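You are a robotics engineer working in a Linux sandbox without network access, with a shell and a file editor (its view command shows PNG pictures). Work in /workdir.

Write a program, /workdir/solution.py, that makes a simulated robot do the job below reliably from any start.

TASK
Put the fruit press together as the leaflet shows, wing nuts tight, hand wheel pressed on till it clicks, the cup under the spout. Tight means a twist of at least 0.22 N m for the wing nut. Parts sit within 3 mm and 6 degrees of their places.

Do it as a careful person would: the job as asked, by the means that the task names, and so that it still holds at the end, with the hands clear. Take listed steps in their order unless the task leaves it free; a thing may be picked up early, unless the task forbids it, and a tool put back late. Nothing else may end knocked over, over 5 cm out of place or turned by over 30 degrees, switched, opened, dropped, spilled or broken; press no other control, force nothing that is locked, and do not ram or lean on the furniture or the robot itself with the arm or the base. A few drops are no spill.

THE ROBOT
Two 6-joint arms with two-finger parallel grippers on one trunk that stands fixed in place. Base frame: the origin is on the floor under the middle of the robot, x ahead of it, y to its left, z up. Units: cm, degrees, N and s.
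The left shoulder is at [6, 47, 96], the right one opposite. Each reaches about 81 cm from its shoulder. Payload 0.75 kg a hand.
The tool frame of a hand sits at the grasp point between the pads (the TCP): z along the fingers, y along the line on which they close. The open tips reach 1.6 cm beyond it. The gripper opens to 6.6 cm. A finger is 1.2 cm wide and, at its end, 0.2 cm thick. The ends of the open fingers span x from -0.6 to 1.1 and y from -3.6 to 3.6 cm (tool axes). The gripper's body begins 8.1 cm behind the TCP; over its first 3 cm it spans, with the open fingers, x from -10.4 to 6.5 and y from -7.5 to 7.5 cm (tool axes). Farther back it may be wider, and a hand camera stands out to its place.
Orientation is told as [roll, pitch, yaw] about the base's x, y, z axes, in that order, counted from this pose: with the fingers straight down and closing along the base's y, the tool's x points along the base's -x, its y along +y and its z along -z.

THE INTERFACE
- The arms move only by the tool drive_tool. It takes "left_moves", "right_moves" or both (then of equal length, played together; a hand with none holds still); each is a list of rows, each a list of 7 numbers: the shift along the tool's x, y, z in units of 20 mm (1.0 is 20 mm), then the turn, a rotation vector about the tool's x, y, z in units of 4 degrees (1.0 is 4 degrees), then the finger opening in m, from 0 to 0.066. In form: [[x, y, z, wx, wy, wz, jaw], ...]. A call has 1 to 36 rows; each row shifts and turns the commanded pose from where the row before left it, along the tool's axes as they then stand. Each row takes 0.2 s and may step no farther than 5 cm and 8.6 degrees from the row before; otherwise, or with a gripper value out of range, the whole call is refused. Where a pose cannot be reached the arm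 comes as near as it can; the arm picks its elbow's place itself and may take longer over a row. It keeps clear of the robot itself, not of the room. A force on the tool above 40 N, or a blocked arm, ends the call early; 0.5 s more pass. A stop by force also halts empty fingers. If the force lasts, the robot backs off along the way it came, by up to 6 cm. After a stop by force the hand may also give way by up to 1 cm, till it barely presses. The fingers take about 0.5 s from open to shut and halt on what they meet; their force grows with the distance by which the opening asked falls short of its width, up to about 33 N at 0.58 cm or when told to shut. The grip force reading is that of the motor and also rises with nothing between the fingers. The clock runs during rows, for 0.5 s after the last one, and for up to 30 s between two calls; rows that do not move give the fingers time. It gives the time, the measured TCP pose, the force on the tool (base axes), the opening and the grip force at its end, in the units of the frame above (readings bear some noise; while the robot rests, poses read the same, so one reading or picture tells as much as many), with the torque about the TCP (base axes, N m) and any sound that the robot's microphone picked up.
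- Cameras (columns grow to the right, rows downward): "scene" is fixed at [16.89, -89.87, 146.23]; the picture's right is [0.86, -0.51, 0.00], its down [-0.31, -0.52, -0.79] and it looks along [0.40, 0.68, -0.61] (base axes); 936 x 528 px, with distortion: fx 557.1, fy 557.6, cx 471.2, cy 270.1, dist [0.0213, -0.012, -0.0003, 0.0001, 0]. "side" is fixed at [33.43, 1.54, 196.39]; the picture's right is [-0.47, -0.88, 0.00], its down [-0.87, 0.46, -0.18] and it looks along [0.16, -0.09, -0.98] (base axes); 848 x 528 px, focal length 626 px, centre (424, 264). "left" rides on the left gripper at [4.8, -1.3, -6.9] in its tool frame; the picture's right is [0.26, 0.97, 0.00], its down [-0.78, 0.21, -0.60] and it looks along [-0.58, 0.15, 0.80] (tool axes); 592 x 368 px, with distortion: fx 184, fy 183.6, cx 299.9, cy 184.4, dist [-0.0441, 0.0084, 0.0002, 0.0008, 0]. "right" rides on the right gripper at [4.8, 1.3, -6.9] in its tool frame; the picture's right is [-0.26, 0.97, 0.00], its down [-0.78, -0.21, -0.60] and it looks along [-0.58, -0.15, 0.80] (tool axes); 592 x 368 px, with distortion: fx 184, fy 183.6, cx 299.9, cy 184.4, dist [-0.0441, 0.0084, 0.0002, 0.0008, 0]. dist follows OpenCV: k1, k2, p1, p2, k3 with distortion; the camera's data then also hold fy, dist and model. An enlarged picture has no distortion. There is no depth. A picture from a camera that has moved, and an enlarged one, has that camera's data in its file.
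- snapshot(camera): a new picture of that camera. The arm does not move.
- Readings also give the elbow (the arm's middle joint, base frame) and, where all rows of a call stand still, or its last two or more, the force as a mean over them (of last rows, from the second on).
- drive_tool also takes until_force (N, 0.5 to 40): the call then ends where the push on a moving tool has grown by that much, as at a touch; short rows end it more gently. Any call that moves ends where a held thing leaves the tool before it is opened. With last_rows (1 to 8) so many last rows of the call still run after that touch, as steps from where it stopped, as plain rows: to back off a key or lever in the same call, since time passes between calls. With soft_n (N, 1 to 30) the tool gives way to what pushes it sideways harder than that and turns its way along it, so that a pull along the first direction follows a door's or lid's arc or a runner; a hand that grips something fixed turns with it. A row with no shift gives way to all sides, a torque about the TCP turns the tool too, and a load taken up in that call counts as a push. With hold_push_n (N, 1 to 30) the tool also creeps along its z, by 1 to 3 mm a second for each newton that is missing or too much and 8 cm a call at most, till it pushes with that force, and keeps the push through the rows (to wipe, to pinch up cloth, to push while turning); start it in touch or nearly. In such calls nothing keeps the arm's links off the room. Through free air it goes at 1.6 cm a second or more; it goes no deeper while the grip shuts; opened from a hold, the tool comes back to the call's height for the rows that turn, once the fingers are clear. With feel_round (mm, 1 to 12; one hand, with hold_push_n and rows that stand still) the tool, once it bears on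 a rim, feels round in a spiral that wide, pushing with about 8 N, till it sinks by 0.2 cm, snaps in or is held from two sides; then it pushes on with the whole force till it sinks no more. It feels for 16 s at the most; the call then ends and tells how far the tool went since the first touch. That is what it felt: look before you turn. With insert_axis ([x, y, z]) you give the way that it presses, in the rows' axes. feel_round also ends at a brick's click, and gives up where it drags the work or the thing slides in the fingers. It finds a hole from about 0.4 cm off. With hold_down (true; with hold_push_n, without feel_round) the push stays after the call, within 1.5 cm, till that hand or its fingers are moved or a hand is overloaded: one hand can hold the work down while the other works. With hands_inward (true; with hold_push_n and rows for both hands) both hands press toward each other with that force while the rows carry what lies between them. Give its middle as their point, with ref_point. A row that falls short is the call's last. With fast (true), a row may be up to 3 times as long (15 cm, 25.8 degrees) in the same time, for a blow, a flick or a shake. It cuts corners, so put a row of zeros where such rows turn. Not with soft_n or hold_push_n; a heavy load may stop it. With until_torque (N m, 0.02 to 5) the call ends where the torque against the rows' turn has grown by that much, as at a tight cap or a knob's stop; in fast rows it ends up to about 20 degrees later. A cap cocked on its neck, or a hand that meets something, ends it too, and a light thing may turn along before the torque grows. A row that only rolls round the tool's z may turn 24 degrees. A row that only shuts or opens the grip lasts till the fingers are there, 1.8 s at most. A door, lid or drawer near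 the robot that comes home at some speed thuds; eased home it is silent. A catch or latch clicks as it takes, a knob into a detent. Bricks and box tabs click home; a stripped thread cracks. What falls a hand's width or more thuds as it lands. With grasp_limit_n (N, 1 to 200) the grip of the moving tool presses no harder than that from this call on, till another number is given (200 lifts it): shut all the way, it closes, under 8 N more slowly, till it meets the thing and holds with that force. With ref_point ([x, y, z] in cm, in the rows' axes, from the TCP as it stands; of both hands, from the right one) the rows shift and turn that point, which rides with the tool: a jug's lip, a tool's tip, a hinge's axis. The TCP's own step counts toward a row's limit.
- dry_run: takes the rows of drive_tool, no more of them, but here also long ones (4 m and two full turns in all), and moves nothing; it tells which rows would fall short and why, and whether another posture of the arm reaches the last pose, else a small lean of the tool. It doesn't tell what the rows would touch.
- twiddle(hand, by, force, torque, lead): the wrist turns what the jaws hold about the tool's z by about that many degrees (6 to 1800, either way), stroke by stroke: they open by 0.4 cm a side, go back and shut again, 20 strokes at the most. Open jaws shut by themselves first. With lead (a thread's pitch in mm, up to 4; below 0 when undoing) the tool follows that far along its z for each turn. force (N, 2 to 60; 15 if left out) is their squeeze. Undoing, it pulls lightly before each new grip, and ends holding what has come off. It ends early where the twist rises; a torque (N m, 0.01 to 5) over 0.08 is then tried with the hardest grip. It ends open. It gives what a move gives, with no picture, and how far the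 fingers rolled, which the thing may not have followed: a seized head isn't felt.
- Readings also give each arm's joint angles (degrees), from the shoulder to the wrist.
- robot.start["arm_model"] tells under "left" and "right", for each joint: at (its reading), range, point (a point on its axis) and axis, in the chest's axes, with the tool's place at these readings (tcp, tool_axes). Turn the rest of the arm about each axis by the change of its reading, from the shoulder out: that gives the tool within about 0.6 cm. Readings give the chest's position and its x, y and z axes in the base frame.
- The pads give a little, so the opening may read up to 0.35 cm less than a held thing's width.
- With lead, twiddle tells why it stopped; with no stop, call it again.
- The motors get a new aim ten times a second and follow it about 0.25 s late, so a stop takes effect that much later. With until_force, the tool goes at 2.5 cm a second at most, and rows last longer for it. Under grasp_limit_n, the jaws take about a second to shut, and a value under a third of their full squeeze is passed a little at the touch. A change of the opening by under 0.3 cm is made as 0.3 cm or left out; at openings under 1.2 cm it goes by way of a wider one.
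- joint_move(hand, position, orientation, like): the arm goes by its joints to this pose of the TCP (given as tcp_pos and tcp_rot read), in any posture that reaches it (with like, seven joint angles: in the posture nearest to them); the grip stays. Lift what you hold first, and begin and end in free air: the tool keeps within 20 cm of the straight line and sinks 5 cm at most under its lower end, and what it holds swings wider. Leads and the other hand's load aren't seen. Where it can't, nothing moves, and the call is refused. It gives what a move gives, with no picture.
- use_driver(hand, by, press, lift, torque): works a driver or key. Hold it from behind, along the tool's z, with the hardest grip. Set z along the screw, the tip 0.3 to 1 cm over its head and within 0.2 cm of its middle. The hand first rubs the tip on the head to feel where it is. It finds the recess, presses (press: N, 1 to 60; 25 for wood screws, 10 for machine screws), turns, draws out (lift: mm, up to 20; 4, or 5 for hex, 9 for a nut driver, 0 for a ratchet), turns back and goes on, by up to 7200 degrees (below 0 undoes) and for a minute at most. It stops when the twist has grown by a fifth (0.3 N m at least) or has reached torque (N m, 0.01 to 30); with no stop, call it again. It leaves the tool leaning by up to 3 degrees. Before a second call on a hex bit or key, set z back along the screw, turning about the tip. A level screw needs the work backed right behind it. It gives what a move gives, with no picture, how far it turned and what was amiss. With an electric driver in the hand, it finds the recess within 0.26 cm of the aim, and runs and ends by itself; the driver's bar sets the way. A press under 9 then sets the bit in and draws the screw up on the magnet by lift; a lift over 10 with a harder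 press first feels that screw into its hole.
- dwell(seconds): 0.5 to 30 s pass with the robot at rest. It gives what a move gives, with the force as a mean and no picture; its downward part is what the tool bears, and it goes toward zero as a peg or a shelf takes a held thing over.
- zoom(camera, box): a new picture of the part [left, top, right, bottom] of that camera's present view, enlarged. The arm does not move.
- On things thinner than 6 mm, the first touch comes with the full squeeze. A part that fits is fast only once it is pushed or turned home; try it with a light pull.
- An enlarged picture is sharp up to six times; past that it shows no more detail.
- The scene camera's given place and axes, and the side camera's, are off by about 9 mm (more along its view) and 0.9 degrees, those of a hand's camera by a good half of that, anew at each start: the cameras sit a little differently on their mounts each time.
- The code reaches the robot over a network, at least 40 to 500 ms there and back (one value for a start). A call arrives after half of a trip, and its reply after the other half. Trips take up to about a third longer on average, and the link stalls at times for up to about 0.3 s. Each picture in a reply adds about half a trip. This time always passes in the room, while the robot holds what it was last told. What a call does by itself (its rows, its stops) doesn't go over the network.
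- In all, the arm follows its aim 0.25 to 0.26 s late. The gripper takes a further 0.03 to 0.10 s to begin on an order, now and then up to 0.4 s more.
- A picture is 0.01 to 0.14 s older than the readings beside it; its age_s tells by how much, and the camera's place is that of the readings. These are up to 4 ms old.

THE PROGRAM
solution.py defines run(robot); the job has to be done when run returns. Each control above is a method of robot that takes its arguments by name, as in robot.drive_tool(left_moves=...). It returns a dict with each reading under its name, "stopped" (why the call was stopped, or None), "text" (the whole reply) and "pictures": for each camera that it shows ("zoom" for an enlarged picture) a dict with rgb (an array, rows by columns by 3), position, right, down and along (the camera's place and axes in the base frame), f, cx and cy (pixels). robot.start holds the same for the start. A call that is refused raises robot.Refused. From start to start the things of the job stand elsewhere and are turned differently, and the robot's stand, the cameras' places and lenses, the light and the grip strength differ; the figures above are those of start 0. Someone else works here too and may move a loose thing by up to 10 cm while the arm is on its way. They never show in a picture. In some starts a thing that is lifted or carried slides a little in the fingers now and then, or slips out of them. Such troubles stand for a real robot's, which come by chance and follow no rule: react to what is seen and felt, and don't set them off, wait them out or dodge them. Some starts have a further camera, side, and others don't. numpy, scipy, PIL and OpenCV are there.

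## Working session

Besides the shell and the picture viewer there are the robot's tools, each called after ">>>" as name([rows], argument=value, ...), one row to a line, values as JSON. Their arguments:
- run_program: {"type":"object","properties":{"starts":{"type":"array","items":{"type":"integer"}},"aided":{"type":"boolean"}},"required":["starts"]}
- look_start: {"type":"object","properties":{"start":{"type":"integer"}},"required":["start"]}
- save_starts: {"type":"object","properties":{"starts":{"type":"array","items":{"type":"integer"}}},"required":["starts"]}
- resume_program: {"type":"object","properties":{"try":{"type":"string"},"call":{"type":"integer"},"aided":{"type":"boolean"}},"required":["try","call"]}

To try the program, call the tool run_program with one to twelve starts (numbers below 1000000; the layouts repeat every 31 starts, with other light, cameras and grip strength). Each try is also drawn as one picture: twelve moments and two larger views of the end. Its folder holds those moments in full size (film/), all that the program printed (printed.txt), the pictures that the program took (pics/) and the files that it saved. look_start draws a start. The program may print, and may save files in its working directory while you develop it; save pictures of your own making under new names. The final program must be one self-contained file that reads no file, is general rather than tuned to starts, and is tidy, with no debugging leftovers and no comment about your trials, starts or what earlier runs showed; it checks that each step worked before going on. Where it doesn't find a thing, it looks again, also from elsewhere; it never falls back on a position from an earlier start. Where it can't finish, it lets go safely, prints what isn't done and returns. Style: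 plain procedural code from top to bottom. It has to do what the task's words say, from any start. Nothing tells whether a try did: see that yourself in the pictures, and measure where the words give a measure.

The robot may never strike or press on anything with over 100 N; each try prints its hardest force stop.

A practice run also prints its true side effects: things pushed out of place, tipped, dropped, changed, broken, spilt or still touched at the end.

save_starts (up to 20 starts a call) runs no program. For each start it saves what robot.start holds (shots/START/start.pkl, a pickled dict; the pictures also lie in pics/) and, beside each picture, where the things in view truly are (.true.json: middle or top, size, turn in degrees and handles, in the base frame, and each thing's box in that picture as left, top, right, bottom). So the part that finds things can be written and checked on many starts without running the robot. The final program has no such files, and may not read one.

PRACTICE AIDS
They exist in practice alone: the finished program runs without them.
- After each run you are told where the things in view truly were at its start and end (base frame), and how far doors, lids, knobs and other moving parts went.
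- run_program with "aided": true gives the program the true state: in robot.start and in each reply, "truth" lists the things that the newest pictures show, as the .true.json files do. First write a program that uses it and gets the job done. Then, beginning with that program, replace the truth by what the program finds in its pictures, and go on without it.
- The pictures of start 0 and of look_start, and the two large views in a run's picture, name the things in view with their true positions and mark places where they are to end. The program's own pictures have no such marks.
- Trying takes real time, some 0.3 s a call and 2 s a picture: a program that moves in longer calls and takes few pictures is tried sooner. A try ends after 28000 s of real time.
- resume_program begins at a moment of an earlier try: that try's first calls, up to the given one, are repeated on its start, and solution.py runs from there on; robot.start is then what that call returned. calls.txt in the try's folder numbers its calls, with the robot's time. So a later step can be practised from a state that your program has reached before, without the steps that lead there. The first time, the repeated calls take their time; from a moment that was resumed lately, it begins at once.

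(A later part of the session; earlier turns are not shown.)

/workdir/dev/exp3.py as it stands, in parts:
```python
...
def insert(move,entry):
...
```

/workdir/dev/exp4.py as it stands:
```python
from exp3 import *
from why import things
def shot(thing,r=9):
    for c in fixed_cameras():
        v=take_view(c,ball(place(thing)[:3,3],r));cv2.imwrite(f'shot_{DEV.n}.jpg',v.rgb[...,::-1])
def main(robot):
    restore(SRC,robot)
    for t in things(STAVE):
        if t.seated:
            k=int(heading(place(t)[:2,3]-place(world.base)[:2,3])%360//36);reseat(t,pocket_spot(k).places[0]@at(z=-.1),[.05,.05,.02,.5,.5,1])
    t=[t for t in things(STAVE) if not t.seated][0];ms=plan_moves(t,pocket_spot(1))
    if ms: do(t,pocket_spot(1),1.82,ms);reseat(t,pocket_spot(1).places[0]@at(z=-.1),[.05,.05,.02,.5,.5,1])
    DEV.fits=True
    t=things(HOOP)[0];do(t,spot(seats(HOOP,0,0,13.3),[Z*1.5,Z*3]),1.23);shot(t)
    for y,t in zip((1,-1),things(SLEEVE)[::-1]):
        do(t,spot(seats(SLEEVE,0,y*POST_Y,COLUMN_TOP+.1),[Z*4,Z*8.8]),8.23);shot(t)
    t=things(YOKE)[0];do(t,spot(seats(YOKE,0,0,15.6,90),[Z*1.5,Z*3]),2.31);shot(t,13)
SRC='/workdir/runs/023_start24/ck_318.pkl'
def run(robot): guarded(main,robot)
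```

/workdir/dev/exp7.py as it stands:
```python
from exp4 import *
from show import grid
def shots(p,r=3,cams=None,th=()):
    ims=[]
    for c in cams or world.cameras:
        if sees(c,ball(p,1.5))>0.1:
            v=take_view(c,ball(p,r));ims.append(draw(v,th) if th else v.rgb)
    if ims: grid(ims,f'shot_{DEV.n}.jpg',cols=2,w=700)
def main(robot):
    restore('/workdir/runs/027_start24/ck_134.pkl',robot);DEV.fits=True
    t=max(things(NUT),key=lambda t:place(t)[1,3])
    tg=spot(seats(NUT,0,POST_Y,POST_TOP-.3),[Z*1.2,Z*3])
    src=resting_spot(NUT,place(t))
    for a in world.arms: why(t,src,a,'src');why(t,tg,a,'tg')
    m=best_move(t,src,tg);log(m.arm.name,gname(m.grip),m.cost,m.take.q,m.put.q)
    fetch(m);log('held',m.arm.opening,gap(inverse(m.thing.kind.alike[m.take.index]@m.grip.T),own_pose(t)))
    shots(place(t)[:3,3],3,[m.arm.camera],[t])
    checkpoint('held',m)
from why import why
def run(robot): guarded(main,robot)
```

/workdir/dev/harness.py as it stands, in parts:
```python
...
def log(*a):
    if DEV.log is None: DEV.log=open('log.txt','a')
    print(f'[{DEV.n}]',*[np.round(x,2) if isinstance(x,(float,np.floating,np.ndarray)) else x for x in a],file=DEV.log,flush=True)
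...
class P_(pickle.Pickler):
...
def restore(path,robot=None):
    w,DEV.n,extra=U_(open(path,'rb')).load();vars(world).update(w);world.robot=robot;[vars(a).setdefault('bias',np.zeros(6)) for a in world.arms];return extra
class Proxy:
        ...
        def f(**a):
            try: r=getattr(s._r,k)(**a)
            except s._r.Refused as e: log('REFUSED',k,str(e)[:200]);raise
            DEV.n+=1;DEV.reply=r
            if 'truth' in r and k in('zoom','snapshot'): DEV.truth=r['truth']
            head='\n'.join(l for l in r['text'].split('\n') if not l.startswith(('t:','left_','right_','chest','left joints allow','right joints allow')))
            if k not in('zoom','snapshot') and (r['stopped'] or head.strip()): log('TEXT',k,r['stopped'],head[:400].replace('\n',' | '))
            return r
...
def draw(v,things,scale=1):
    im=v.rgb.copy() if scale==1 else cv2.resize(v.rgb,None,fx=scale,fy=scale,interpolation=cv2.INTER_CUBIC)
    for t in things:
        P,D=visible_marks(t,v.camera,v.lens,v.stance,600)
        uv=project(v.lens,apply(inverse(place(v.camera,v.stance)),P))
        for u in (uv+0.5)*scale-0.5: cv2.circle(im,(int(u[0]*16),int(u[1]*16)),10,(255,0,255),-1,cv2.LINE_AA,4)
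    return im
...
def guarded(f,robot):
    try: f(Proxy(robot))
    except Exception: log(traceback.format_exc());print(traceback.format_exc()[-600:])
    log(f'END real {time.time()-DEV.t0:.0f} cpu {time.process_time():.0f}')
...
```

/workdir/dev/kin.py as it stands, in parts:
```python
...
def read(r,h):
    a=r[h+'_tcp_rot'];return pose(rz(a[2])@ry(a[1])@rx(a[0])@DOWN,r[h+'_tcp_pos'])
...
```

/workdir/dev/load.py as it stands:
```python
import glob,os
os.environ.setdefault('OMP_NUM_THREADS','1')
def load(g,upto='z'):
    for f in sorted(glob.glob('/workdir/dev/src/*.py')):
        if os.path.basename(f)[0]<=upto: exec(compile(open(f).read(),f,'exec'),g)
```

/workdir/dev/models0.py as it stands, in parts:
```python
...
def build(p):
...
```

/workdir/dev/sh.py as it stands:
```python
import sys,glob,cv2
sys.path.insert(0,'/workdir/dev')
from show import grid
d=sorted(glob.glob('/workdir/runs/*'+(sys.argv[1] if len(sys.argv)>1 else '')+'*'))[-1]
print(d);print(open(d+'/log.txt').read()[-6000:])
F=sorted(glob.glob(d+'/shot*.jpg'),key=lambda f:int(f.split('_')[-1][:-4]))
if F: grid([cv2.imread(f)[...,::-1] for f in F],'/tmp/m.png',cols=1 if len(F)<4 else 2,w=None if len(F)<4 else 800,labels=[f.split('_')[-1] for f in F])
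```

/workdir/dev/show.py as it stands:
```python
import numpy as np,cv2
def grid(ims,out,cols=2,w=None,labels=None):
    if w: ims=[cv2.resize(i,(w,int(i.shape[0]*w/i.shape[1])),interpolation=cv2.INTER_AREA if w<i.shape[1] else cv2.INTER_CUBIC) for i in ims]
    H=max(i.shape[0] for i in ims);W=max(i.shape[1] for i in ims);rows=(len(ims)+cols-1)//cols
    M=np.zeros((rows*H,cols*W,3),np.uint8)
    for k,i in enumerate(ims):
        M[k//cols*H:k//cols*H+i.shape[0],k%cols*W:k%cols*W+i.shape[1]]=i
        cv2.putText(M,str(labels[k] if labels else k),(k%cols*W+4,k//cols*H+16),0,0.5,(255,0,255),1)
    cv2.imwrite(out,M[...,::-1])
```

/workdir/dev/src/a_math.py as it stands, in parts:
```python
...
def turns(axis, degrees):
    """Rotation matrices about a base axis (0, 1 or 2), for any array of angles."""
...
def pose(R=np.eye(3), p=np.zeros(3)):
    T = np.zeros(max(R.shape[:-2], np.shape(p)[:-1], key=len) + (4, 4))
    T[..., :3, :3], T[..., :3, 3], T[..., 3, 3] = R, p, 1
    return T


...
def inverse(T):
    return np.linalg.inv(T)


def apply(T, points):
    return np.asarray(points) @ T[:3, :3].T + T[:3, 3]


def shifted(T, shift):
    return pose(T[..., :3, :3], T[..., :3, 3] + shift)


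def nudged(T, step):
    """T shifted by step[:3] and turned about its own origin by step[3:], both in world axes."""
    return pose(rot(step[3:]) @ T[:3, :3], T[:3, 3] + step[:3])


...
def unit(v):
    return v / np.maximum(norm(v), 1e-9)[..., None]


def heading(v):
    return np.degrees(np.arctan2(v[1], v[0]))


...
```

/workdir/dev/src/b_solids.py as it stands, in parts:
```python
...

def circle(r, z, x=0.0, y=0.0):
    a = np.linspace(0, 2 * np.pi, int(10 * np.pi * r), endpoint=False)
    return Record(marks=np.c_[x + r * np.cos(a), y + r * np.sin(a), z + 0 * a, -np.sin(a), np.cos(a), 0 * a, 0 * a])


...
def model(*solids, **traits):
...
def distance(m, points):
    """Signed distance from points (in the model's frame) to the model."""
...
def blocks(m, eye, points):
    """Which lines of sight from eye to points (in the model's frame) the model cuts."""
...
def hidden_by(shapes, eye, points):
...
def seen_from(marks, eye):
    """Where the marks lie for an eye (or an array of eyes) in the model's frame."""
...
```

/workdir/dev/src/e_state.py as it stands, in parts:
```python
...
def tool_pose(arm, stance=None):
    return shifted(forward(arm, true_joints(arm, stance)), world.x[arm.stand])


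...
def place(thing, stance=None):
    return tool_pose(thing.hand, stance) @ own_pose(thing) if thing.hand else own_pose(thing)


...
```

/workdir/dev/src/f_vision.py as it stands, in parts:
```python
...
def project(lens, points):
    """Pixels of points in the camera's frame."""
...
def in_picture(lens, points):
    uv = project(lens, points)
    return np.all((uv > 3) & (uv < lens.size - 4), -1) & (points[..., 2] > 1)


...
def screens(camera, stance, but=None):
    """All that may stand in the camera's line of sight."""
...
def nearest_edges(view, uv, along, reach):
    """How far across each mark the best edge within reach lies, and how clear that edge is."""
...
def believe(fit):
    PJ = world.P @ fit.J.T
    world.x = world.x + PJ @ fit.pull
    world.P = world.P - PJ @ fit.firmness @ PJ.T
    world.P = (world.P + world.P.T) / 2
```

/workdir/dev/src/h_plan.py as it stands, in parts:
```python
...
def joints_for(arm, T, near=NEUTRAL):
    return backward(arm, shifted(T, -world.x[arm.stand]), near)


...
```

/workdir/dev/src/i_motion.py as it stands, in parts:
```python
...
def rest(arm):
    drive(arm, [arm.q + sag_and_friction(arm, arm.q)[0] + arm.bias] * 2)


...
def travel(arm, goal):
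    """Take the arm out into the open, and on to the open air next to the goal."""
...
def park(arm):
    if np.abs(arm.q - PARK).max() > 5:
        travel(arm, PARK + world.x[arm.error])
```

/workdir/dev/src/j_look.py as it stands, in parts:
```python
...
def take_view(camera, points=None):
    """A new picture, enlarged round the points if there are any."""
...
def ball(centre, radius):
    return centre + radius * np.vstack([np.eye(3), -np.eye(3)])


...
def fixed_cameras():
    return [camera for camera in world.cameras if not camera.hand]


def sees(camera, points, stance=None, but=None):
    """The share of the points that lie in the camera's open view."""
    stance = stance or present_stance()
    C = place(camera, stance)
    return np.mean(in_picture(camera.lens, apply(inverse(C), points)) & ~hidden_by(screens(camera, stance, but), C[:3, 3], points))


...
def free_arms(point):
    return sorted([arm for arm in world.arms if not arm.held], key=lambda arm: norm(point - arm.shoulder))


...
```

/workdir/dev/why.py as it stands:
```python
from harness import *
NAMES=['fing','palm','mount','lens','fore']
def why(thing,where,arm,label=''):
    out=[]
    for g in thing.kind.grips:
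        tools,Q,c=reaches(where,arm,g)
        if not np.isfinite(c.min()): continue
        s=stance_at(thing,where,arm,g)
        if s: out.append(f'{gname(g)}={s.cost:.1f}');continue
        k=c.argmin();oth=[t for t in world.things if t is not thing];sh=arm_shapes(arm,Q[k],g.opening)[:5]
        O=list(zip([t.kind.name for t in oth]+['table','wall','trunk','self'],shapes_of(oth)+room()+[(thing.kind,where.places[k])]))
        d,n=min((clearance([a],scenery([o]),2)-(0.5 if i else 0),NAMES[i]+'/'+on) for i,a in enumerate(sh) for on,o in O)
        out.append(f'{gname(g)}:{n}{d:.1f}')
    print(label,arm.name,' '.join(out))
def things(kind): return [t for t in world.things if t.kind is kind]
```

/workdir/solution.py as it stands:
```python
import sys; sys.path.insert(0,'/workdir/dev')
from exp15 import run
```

>>> resume_program(try="027_start24", call=134, aided=true)

```text
start 24: the program ran to its end; ended at 273 s after 3 calls; force stops 0; side effects: none; picture: runs/036_start24/film.png
truly, at the start (base frame, cm): oak stave middle [46.8, 39.7, 79.3], turned -73.0 degrees; oak stave middle [48.3, 34.7, 79.3], turned -73.0 degrees; oak stave middle [49.9, 29.7, 79.3], turned -73.0 degrees; oak stave middle [51.4, 24.8, 79.3], turned -73.0 degrees; oak stave middle [52.9, 19.8, 79.3], turned -73.0 degrees; oak stave middle [42.9, -15.0, 79.3], turned -92.0 degrees; oak stave middle [42.7, -20.1, 79.3], turned -92.0 degrees; oak stave middle [42.5, -25.3, 79.3], turned -92.0 degrees; oak stave middle [42.3, -30.5, 79.3], turned -92.0 degrees; oak stave middle [42.1, -35.7, 79.3], turned -92.0 degrees; post sleeve middle [30.8, 30.0, 77.0], turned 165.0 degrees; post sleeve middle [29.5, 10.4, 77.0], turned -160.0 degrees; strainer disc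 middle [36.3, 45.8, 75.5], turned 2.0 degrees; basket hoop middle [56.7, -22.2, 74.7], turned -113.0 degrees; press yoke middle [67.0, 37.6, 79.3], turned -68.0 degrees; enamel juice cup middle [33.4, 22.0, 75.9], turned 28.0 degrees
truly, at the end (base frame, cm): oak stave middle [46.8, 39.7, 79.3], turned -73.0 degrees; oak stave middle [48.3, 34.7, 79.3], turned -73.0 degrees; oak stave middle [49.9, 29.7, 79.3], turned -73.0 degrees; oak stave middle [51.4, 24.8, 79.3], turned -73.0 degrees; oak stave middle [52.9, 19.8, 79.3], turned -73.0 degrees; oak stave middle [42.9, -15.0, 79.3], turned -92.0 degrees; oak stave middle [42.7, -20.1, 79.3], turned -92.0 degrees; oak stave middle [42.5, -25.3, 79.3], turned -92.0 degrees; oak stave middle [42.3, -30.5, 79.3], turned -92.0 degrees; oak stave middle [42.1, -35.7, 79.3], turned -92.0 degrees; post sleeve middle [50.0, 9.7, 88.8], turned 111.0 degrees; post sleeve middle [50.0, -9.8, 88.8], turned 177.0 degrees; strainer disc middle [36.3, 45.8, 75.5], turned 2.0 degrees; basket hoop middle [56.7, -22.2, 74.7], turned -113.0 degrees; press yoke middle [50.0, 0.1, 94.9], turned -90.0 degrees; enamel juice cup middle [33.4, 22.0, 75.9], turned 28.0 degrees
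Traceback (most recent call last):
  File "/workdir/dev/harness.py", line 66, in guarded
    try: f(Proxy(robot))
         ~^^^^^^^^^^^^^^
  File "/workdir/dev/exp15.py", line 7, in main
    fetch(m);log('held',m.arm.opening,gap(inverse(m.thing.kind.alike[m.take.index]@m.grip.T),own_pose(t)))
    ~~~~~^^^
  File "/workdir/dev/src/k_handle.py", line 43, in fetch
    raise Setback(f'the {thing.kind.name} is not where it was')
harness.Setback: the wheel is not where it was
```

```bash
cd /workdir; python3 dev/sh.py
```

```text
/workdir/runs/036_start24
[134] right 42 1.57 [-17.26  22.23 161.32 -20.84 -45.3   -1.91] [ 50.97  34.02  57.94 -18.66  49.57  28.44]
[137] Traceback (most recent call last):
  File "/workdir/dev/harness.py", line 66, in guarded
    try: f(Proxy(robot))
         ~^^^^^^^^^^^^^^
  File "/workdir/dev/exp15.py", line 7, in main
    fetch(m);log('held',m.arm.opening,gap(inverse(m.thing.kind.alike[m.take.index]@m.grip.T),own_pose(t)))
    ~~~~~^^^
  File "/workdir/dev/src/k_handle.py", line 43, in fetch
    raise Setback(f'the {thing.kind.name} is not where it was')
harness.Setback: the wheel is not where it was

[137] END real 248 cpu 1
```

View /tmp/m.png

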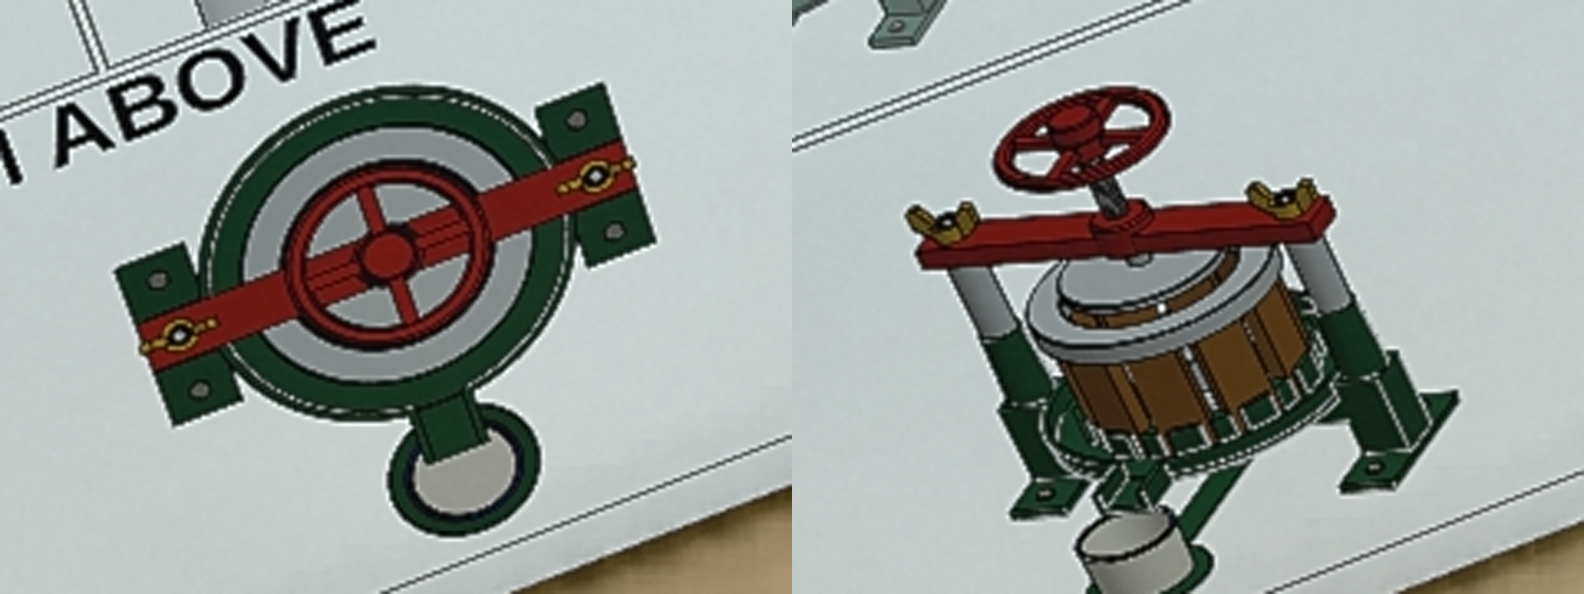

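```bash
cd /workdir; ls runs/036_start24/pics | tail -4; python3 - <<'E'
import sys;sys.path.insert(0,'dev')
from show import grid
import cv2,glob
F=[sorted(glob.glob('runs/036_start24/pics/*zoom.png'))[-1],sorted(glob.glob('runs/036_start24/film/*.png'))[-1]]
grid([cv2.imread(f)[...,::-1] for f in F],'/tmp/m.png',cols=2,w=700)
E
```

```text
167_zoom.json
167_zoom.png
```

View /tmp/m.png

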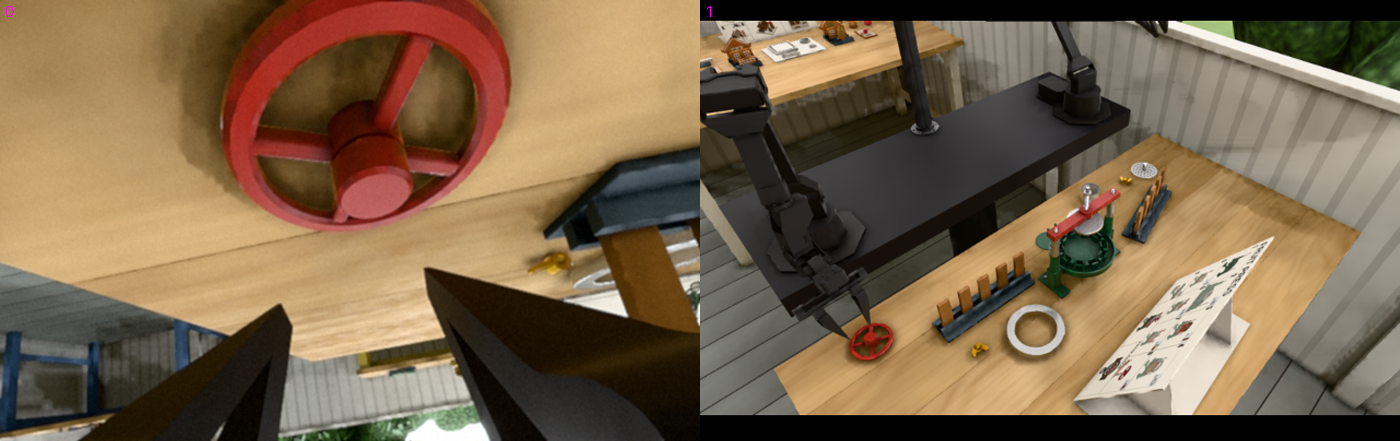

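```bash
cd /workdir; cat >> dev/harness.py <<'E'
_fit2=fit
def fit(thing,view,*a):
    r=_fit2(thing,view,*a)
    if r is False and DEV.bad and hasattr(view,'rgb') and thing.kind:
        os.makedirs('bad',exist_ok=True);f=DEV.last;n=f'bad/{view.n}_{view.camera.name}_{thing.kind.name}'
        log('  misfit',view.camera.name,thing.kind.name,f.count,f'q{f.quality:.2f} s{f.surprise:.1f}',f.nudge)
        x,P=world.x,world.P;believe(f);cv2.imwrite(n+'.jpg',draw(view,[thing])[...,::-1],[1,85]);world.x,world.P=x,P
    return r
DEV.bad=True
_measure2=measure
def measure(thing,view):
    DEV.last=_measure2(thing,view);return DEV.last
E
cat > dev/exp16.py <<'E'
from exp13 import *
def main(robot):
    restore('/workdir/runs/027_start24/ck_134.pkl',robot);DEV.fits=False;out={}
    for kind in (WHEEL,CUP,STRAINER,HOOP):
        t=things(kind)[0];c=apply(place(t),kind.middle);arm=free_arms(c)[0];V=[]
        V+=[take_view(k,ball(c,kind.radius)) for k in fixed_cameras() if sees(k,ball(c,1),but=t)>.5]
        a0=heading(c-arm.shoulder)
        for az,tilt,side in ((0,0,0),(-25,45,0),(30,45,180)):
            R=turns(2,a0+az)@turns(1,180-tilt)@turns(2,side);T=pose(R,c+Z*1.5-R[:,2]*6)
            try: travel(arm,joints_for(arm,T))
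            except Setback as e: log(e);continue
            rest(arm);v=take_view(arm.camera,np.vstack([ball(c,kind.radius),ball(tool_pose(arm)[:3,3],2.5)]));fit(arm.fingers,v);V.append(v)
        park(arm);out[kind.name]=V
        grid([v.rgb for v in V],f'shot_{DEV.n}.jpg',cols=3,w=530)
    with open('views.pkl','wb') as f: P_(f).dump((vars(world),DEV.n,out))
def run(robot): guarded(main,robot)
E
sed -i 's/exp15/exp16/' solution.py
```

```text
(no output)
```

>>> resume_program(try="027_start24", call=134, aided=true)

```text
start 24: the program ran to its end; ended at 381 s after 49 calls; force stops 0; side effects: none; picture: runs/037_start24/film.png
truly, at the start (base frame, cm): oak stave middle [46.8, 39.7, 79.3], turned -73.0 degrees; oak stave middle [48.3, 34.7, 79.3], turned -73.0 degrees; oak stave middle [49.9, 29.7, 79.3], turned -73.0 degrees; oak stave middle [51.4, 24.8, 79.3], turned -73.0 degrees; oak stave middle [52.9, 19.8, 79.3], turned -73.0 degrees; oak stave middle [42.9, -15.0, 79.3], turned -92.0 degrees; oak stave middle [42.7, -20.1, 79.3], turned -92.0 degrees; oak stave middle [42.5, -25.3, 79.3], turned -92.0 degrees; oak stave middle [42.3, -30.5, 79.3], turned -92.0 degrees; oak stave middle [42.1, -35.7, 79.3], turned -92.0 degrees; post sleeve middle [30.8, 30.0, 77.0], turned 165.0 degrees; post sleeve middle [29.5, 10.4, 77.0], turned -160.0 degrees; strainer disc middle [36.3, 45.8, 75.5], turned 2.0 degrees; basket hoop middle [56.7, -22.2, 74.7], turned -113.0 degrees; press yoke middle [67.0, 37.6, 79.3], turned -68.0 degrees; enamel juice cup middle [33.4, 22.0, 75.9], turned 28.0 degrees
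truly, at the end (base frame, cm): oak stave middle [46.8, 39.7, 79.3], turned -73.0 degrees; oak stave middle [48.3, 34.7, 79.3], turned -73.0 degrees; oak stave middle [49.9, 29.7, 79.3], turned -73.0 degrees; oak stave middle [51.4, 24.8, 79.3], turned -73.0 degrees; oak stave middle [52.9, 19.8, 79.3], turned -73.0 degrees; oak stave middle [42.9, -15.0, 79.3], turned -92.0 degrees; oak stave middle [42.7, -20.1, 79.3], turned -92.0 degrees; oak stave middle [42.5, -25.3, 79.3], turned -92.0 degrees; oak stave middle [42.3, -30.5, 79.3], turned -92.0 degrees; oak stave middle [42.1, -35.7, 79.3], turned -92.0 degrees; post sleeve middle [50.0, 9.7, 88.8], turned 111.0 degrees; post sleeve middle [50.0, -9.8, 88.8], turned 177.0 degrees; strainer disc middle [36.3, 45.8, 75.5], turned 2.0 degrees; basket hoop middle [56.7, -22.2, 74.7], turned -113.0 degrees; press yoke middle [50.0, 0.1, 94.9], turned -90.0 degrees; enamel juice cup middle [33.4, 22.0, 75.9], turned 28.0 degrees
```

```bash
cd /workdir; cat runs/037*/log.txt; python3 - <<'E'
import sys;sys.path.insert(0,'dev')
from show import grid
import cv2,glob
F=sorted(glob.glob('runs/037_start24/shot*.jpg'))
grid([cv2.imread(f)[...,::-1] for f in F[:2]],'/tmp/m.png',cols=1)
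E
```

```text
[183] END real 102 cpu 4
```

View /tmp/m.png

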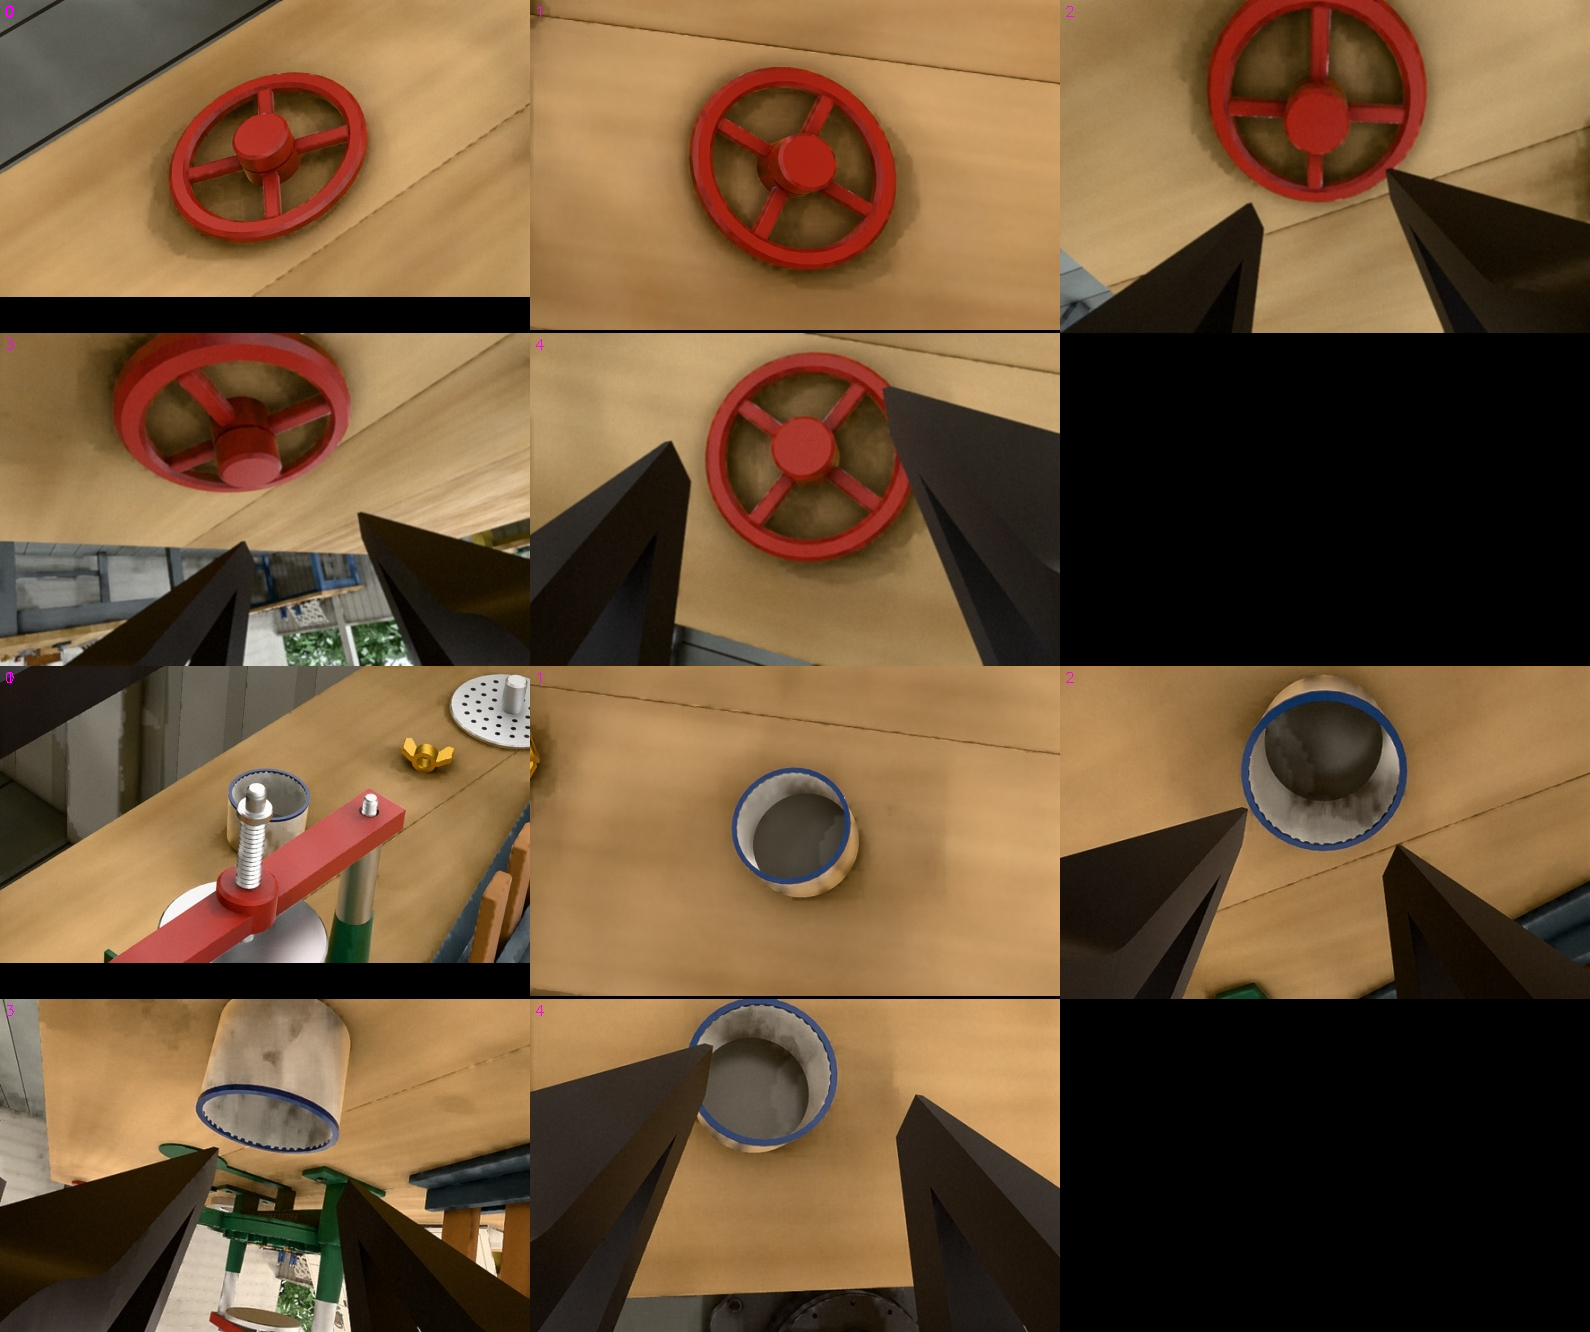

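```bash
cd /workdir/dev; cat > modelfit.py <<'E'
from exp7 import *
import harness
from scipy.optimize import least_squares
H=harness.G
def raw(build,p):
    sp,ci=H['spaced'],H['circle']
    H['spaced']=lambda a,b,step: a+np.outer((np.arange(8)+.5)/8,b-a)
    def c2(r,z,x=0.,y=0.):
        a=np.linspace(0,2*np.pi,60 if r else 0,endpoint=False);return Record(marks=np.c_[x+r*np.cos(a),y+r*np.sin(a),z+0*a,-np.sin(a),np.cos(a),0*a,0*a])
    H['circle']=c2
    try: return np.vstack([s.marks for s in build(p,H)])
    finally: H['spaced'],H['circle']=sp,ci
def refine(build,p0,t,VV,sg0=.15,flat=True,R=None,iters=(.3,.25,.2,.15,.12,.1,.08,.08)):
    n=len(p0);T0=place(t)
    def pts(p,k,v,sel=None,M=None):
        M=raw(build,p[:n]) if M is None else M
        T=nudged(T0,p[n:n+6]);C=place(v.camera,v.stance);C=shifted(C,p[n+6+3*k:n+9+3*k]);eye=apply(inverse(T),C[:3,3]);P=seen_from(M,eye);L=inverse(C)@T
        if sel is None:
            m=model(*build(p[:n],H))
            return ~blocks(m,eye,P)&~hidden_by(screens(v.camera,v.stance,t),C[:3,3],apply(T,P))&((distance(m,M[:,:3])>-.03)|(M[:,6]!=0))&in_picture(v.lens,apply(L,P))
        uv=project(v.lens,apply(L,P[sel]));al=unit(project(v.lens,apply(L,P[sel]+.02*M[sel,3:6]))-uv)
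        return uv,al,v.lens.f[0]/L[2,3]
    p=np.r_[p0,np.zeros(6+3*len(VV))];prior=p.copy();sg=np.r_[sg0+np.zeros(n),[.4,.4,.01 if flat else .3],[.1 if flat else 2]*2,5,[.1]*3*len(VV)]
    for reach in iters:
        obs=[]
        for k,v in enumerate(VV):
            sel=pts(p,k,v);uv,al,sc=pts(p,k,v,sel);o,c=nearest_edges(v,uv,al,max(reach*sc,3));nn=np.c_[-al[:,1],al[:,0]]
            obs.append((sel,uv+o[:,None]*nn,nn,c))
        def res(p):
            M=raw(build,p[:n]);R=[(p-prior)/sg]
            for k,(v,(sel,tg,nn,c)) in enumerate(zip(VV,obs)):
                uv,al,sc=pts(p,k,v,sel,M);R.append(np.sum((uv-tg)*nn,1)/sc*np.sqrt(c)/.04)
            return np.concatenate(R)
        p=least_squares(res,p,loss='soft_l1',max_nfev=8).x
    print(np.round(p[:n],2).tolist(),p[n:n+6],p[n+6:])
    ims=[]
    for k,v in enumerate(VV):
        uv,al,sc=pts(p,k,v,pts(p,k,v));c=(uv.min(0)+uv.max(0))/2;s=250/(np.ptp(uv,axis=0).max()/2)
        im=cv2.warpAffine(v.rgb,np.array([[s,0,265-s*c[0]],[0,s,265-s*c[1]]]),(530,530),flags=cv2.INTER_CUBIC)
        for u in (uv-c)*s+265: cv2.circle(im,(int(u[0]),int(u[1])),1,(0,255,0),-1)
        ims.append(im)
    return ims
if __name__=='__main__':
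    out=restore('/workdir/runs/037_start24/views.pkl')
    def wheel(p,H):
        ro,ri,z0,z1,r,h,w,s0,s1=p
        return [H['drum'](ro,z0,z1,bore=ri),H['drum'](r,0,h)]+[H['box'](1.2,3.7,-w,w,s0,s1,at(yaw=90*k)) for k in range(4)]
    A=refine(wheel,[4.43,3.69,.52,1.2,1.28,2.72,.33,.7,1.1],things(WHEEL)[0],out['wheel'])
    def cup(p,H):
        r,h,b,r0,fl=p
        return [H['drum'](r0,0,h,bore=b,r_top=r),H['drum'](2.5,0,fl,marked=False),H['circle'](b,fl)]
    B=refine(cup,[2.59,3.8,2.4,2.58,.2],things(CUP)[0],out['cup'])
    grid(A+B[1:],'/tmp/m.png',cols=3)
E
time python3 modelfit.py
```

```text
Traceback (most recent call last):
  File "/workdir/dev/modelfit.py", line 48, in <module>
    A=refine(wheel,[4.43,3.69,.52,1.2,1.28,2.72,.33,.7,1.1],things(WHEEL)[0],out['wheel'])
  File "/workdir/dev/modelfit.py", line 34, in refine
    p=least_squares(res,p,loss='soft_l1',max_nfev=8).x
      ~~~~~~~~~~~~~^^^^^^^^^^^^^^^^^^^^^^^^^^^^^^^^^
  File "/workdir/dev/modelfit.py", line 32, in res
    uv,al,sc=pts(p,k,v,sel,M);R.append(np.sum((uv-tg)*nn,1)/sc*np.sqrt(c)/.04)
             ~~~^^^^^^^^^^^^^
  File "/workdir/dev/modelfit.py", line 21, in pts
    uv=project(v.lens,apply(L,P[sel]));al=unit(project(v.lens,apply(L,P[sel]+.02*M[sel,3:6]))-uv)
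                              ~^^^^^
IndexError: boolean index did not match indexed array along axis 0; size of axis is 760 but size of corresponding boolean axis is 776

real	0m6.669s
user	0m6.108s
sys	0m0.286s
```

View /tmp/m.png

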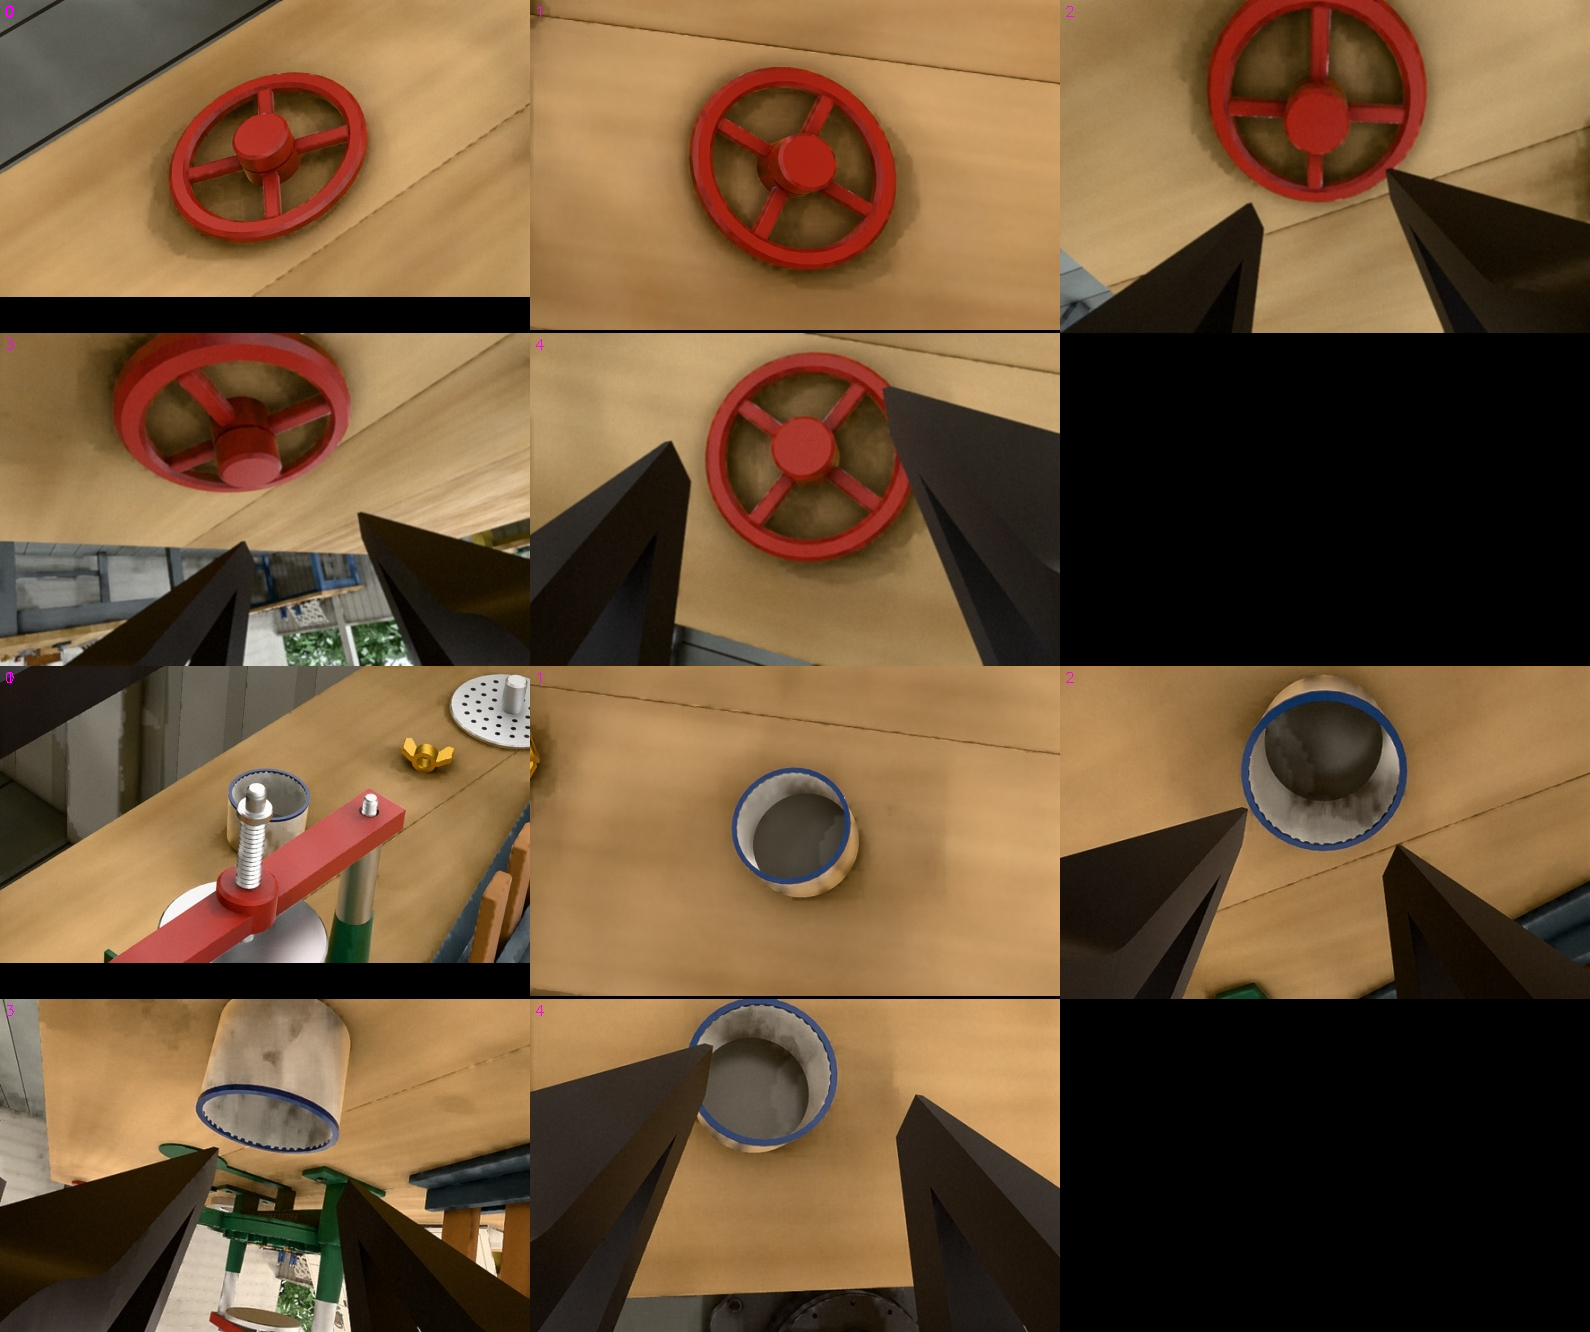

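```bash
cd /workdir/dev; python3 - <<'E'
f='src/b_solids.py';s=open(f).read()
s=s.replace("def circle(r, z, x=0.0, y=0.0):","def circle(r, z, x=0.0, y=0.0, flank=0.0):").replace("np.cos(a), 0 * a, 0 * a])","np.cos(a), 0 * a, flank + 0 * a])")
open(f,'w').write(s)
f='modelfit.py';s=open(f).read()
s=s.replace("def c2(r,z,x=0.,y=0.):","def c2(r,z,x=0.,y=0.,flank=0.):").replace("np.cos(a),0*a,0*a])","np.cos(a),0*a,flank+0*a])")
s=s.replace("ro,ri,z0,z1,r,h,w,s0,s1=p","R,a,zc,r,h,w,s0,s1,g=p").replace("return [H['drum'](ro,z0,z1,bore=ri),H['drum'](r,0,h)]","return [H['drum'](R+.6*a,zc-.6*a,zc+.6*a,bore=R-.6*a,marked=False),H['circle'](R,zc,flank=a),H['circle'](R,zc,flank=-a),H['drum'](r,0,h),H['circle'](r,g)]")
s=s.replace("[4.43,3.69,.52,1.2,1.28,2.72,.33,.7,1.1]","[4.05,.45,.85,1.28,2.72,.33,.7,1.1,1.4]")
open(f,'w').write(s)
E
time python3 modelfit.py && cp /tmp/m.png /tmp/a.png
```

```text
[4.13, 0.47, 0.81, 1.28, 2.45, 0.35, 0.61, 0.99, 1.22] [-0.02 -0.07  0.   -0.18  0.01  0.08] [-0.23 -0.   -0.4   0.07 -0.22 -0.5   0.27 -0.07 -0.01 -0.08  0.12  0.09  0.    0.13 -0.35]
[2.5, 3.79, 2.51, 2.53, 0.01] [-0.1  -0.04  0.   -0.14  0.74  1.99] [-0.05  0.05  0.09 -0.01  0.01 -0.05 -0.04  0.06  0.01  0.28 -0.4  -0.16  0.   -0.01  0.04]
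real	0m18.238s
user	0m17.890s
sys	0m0.200s
```

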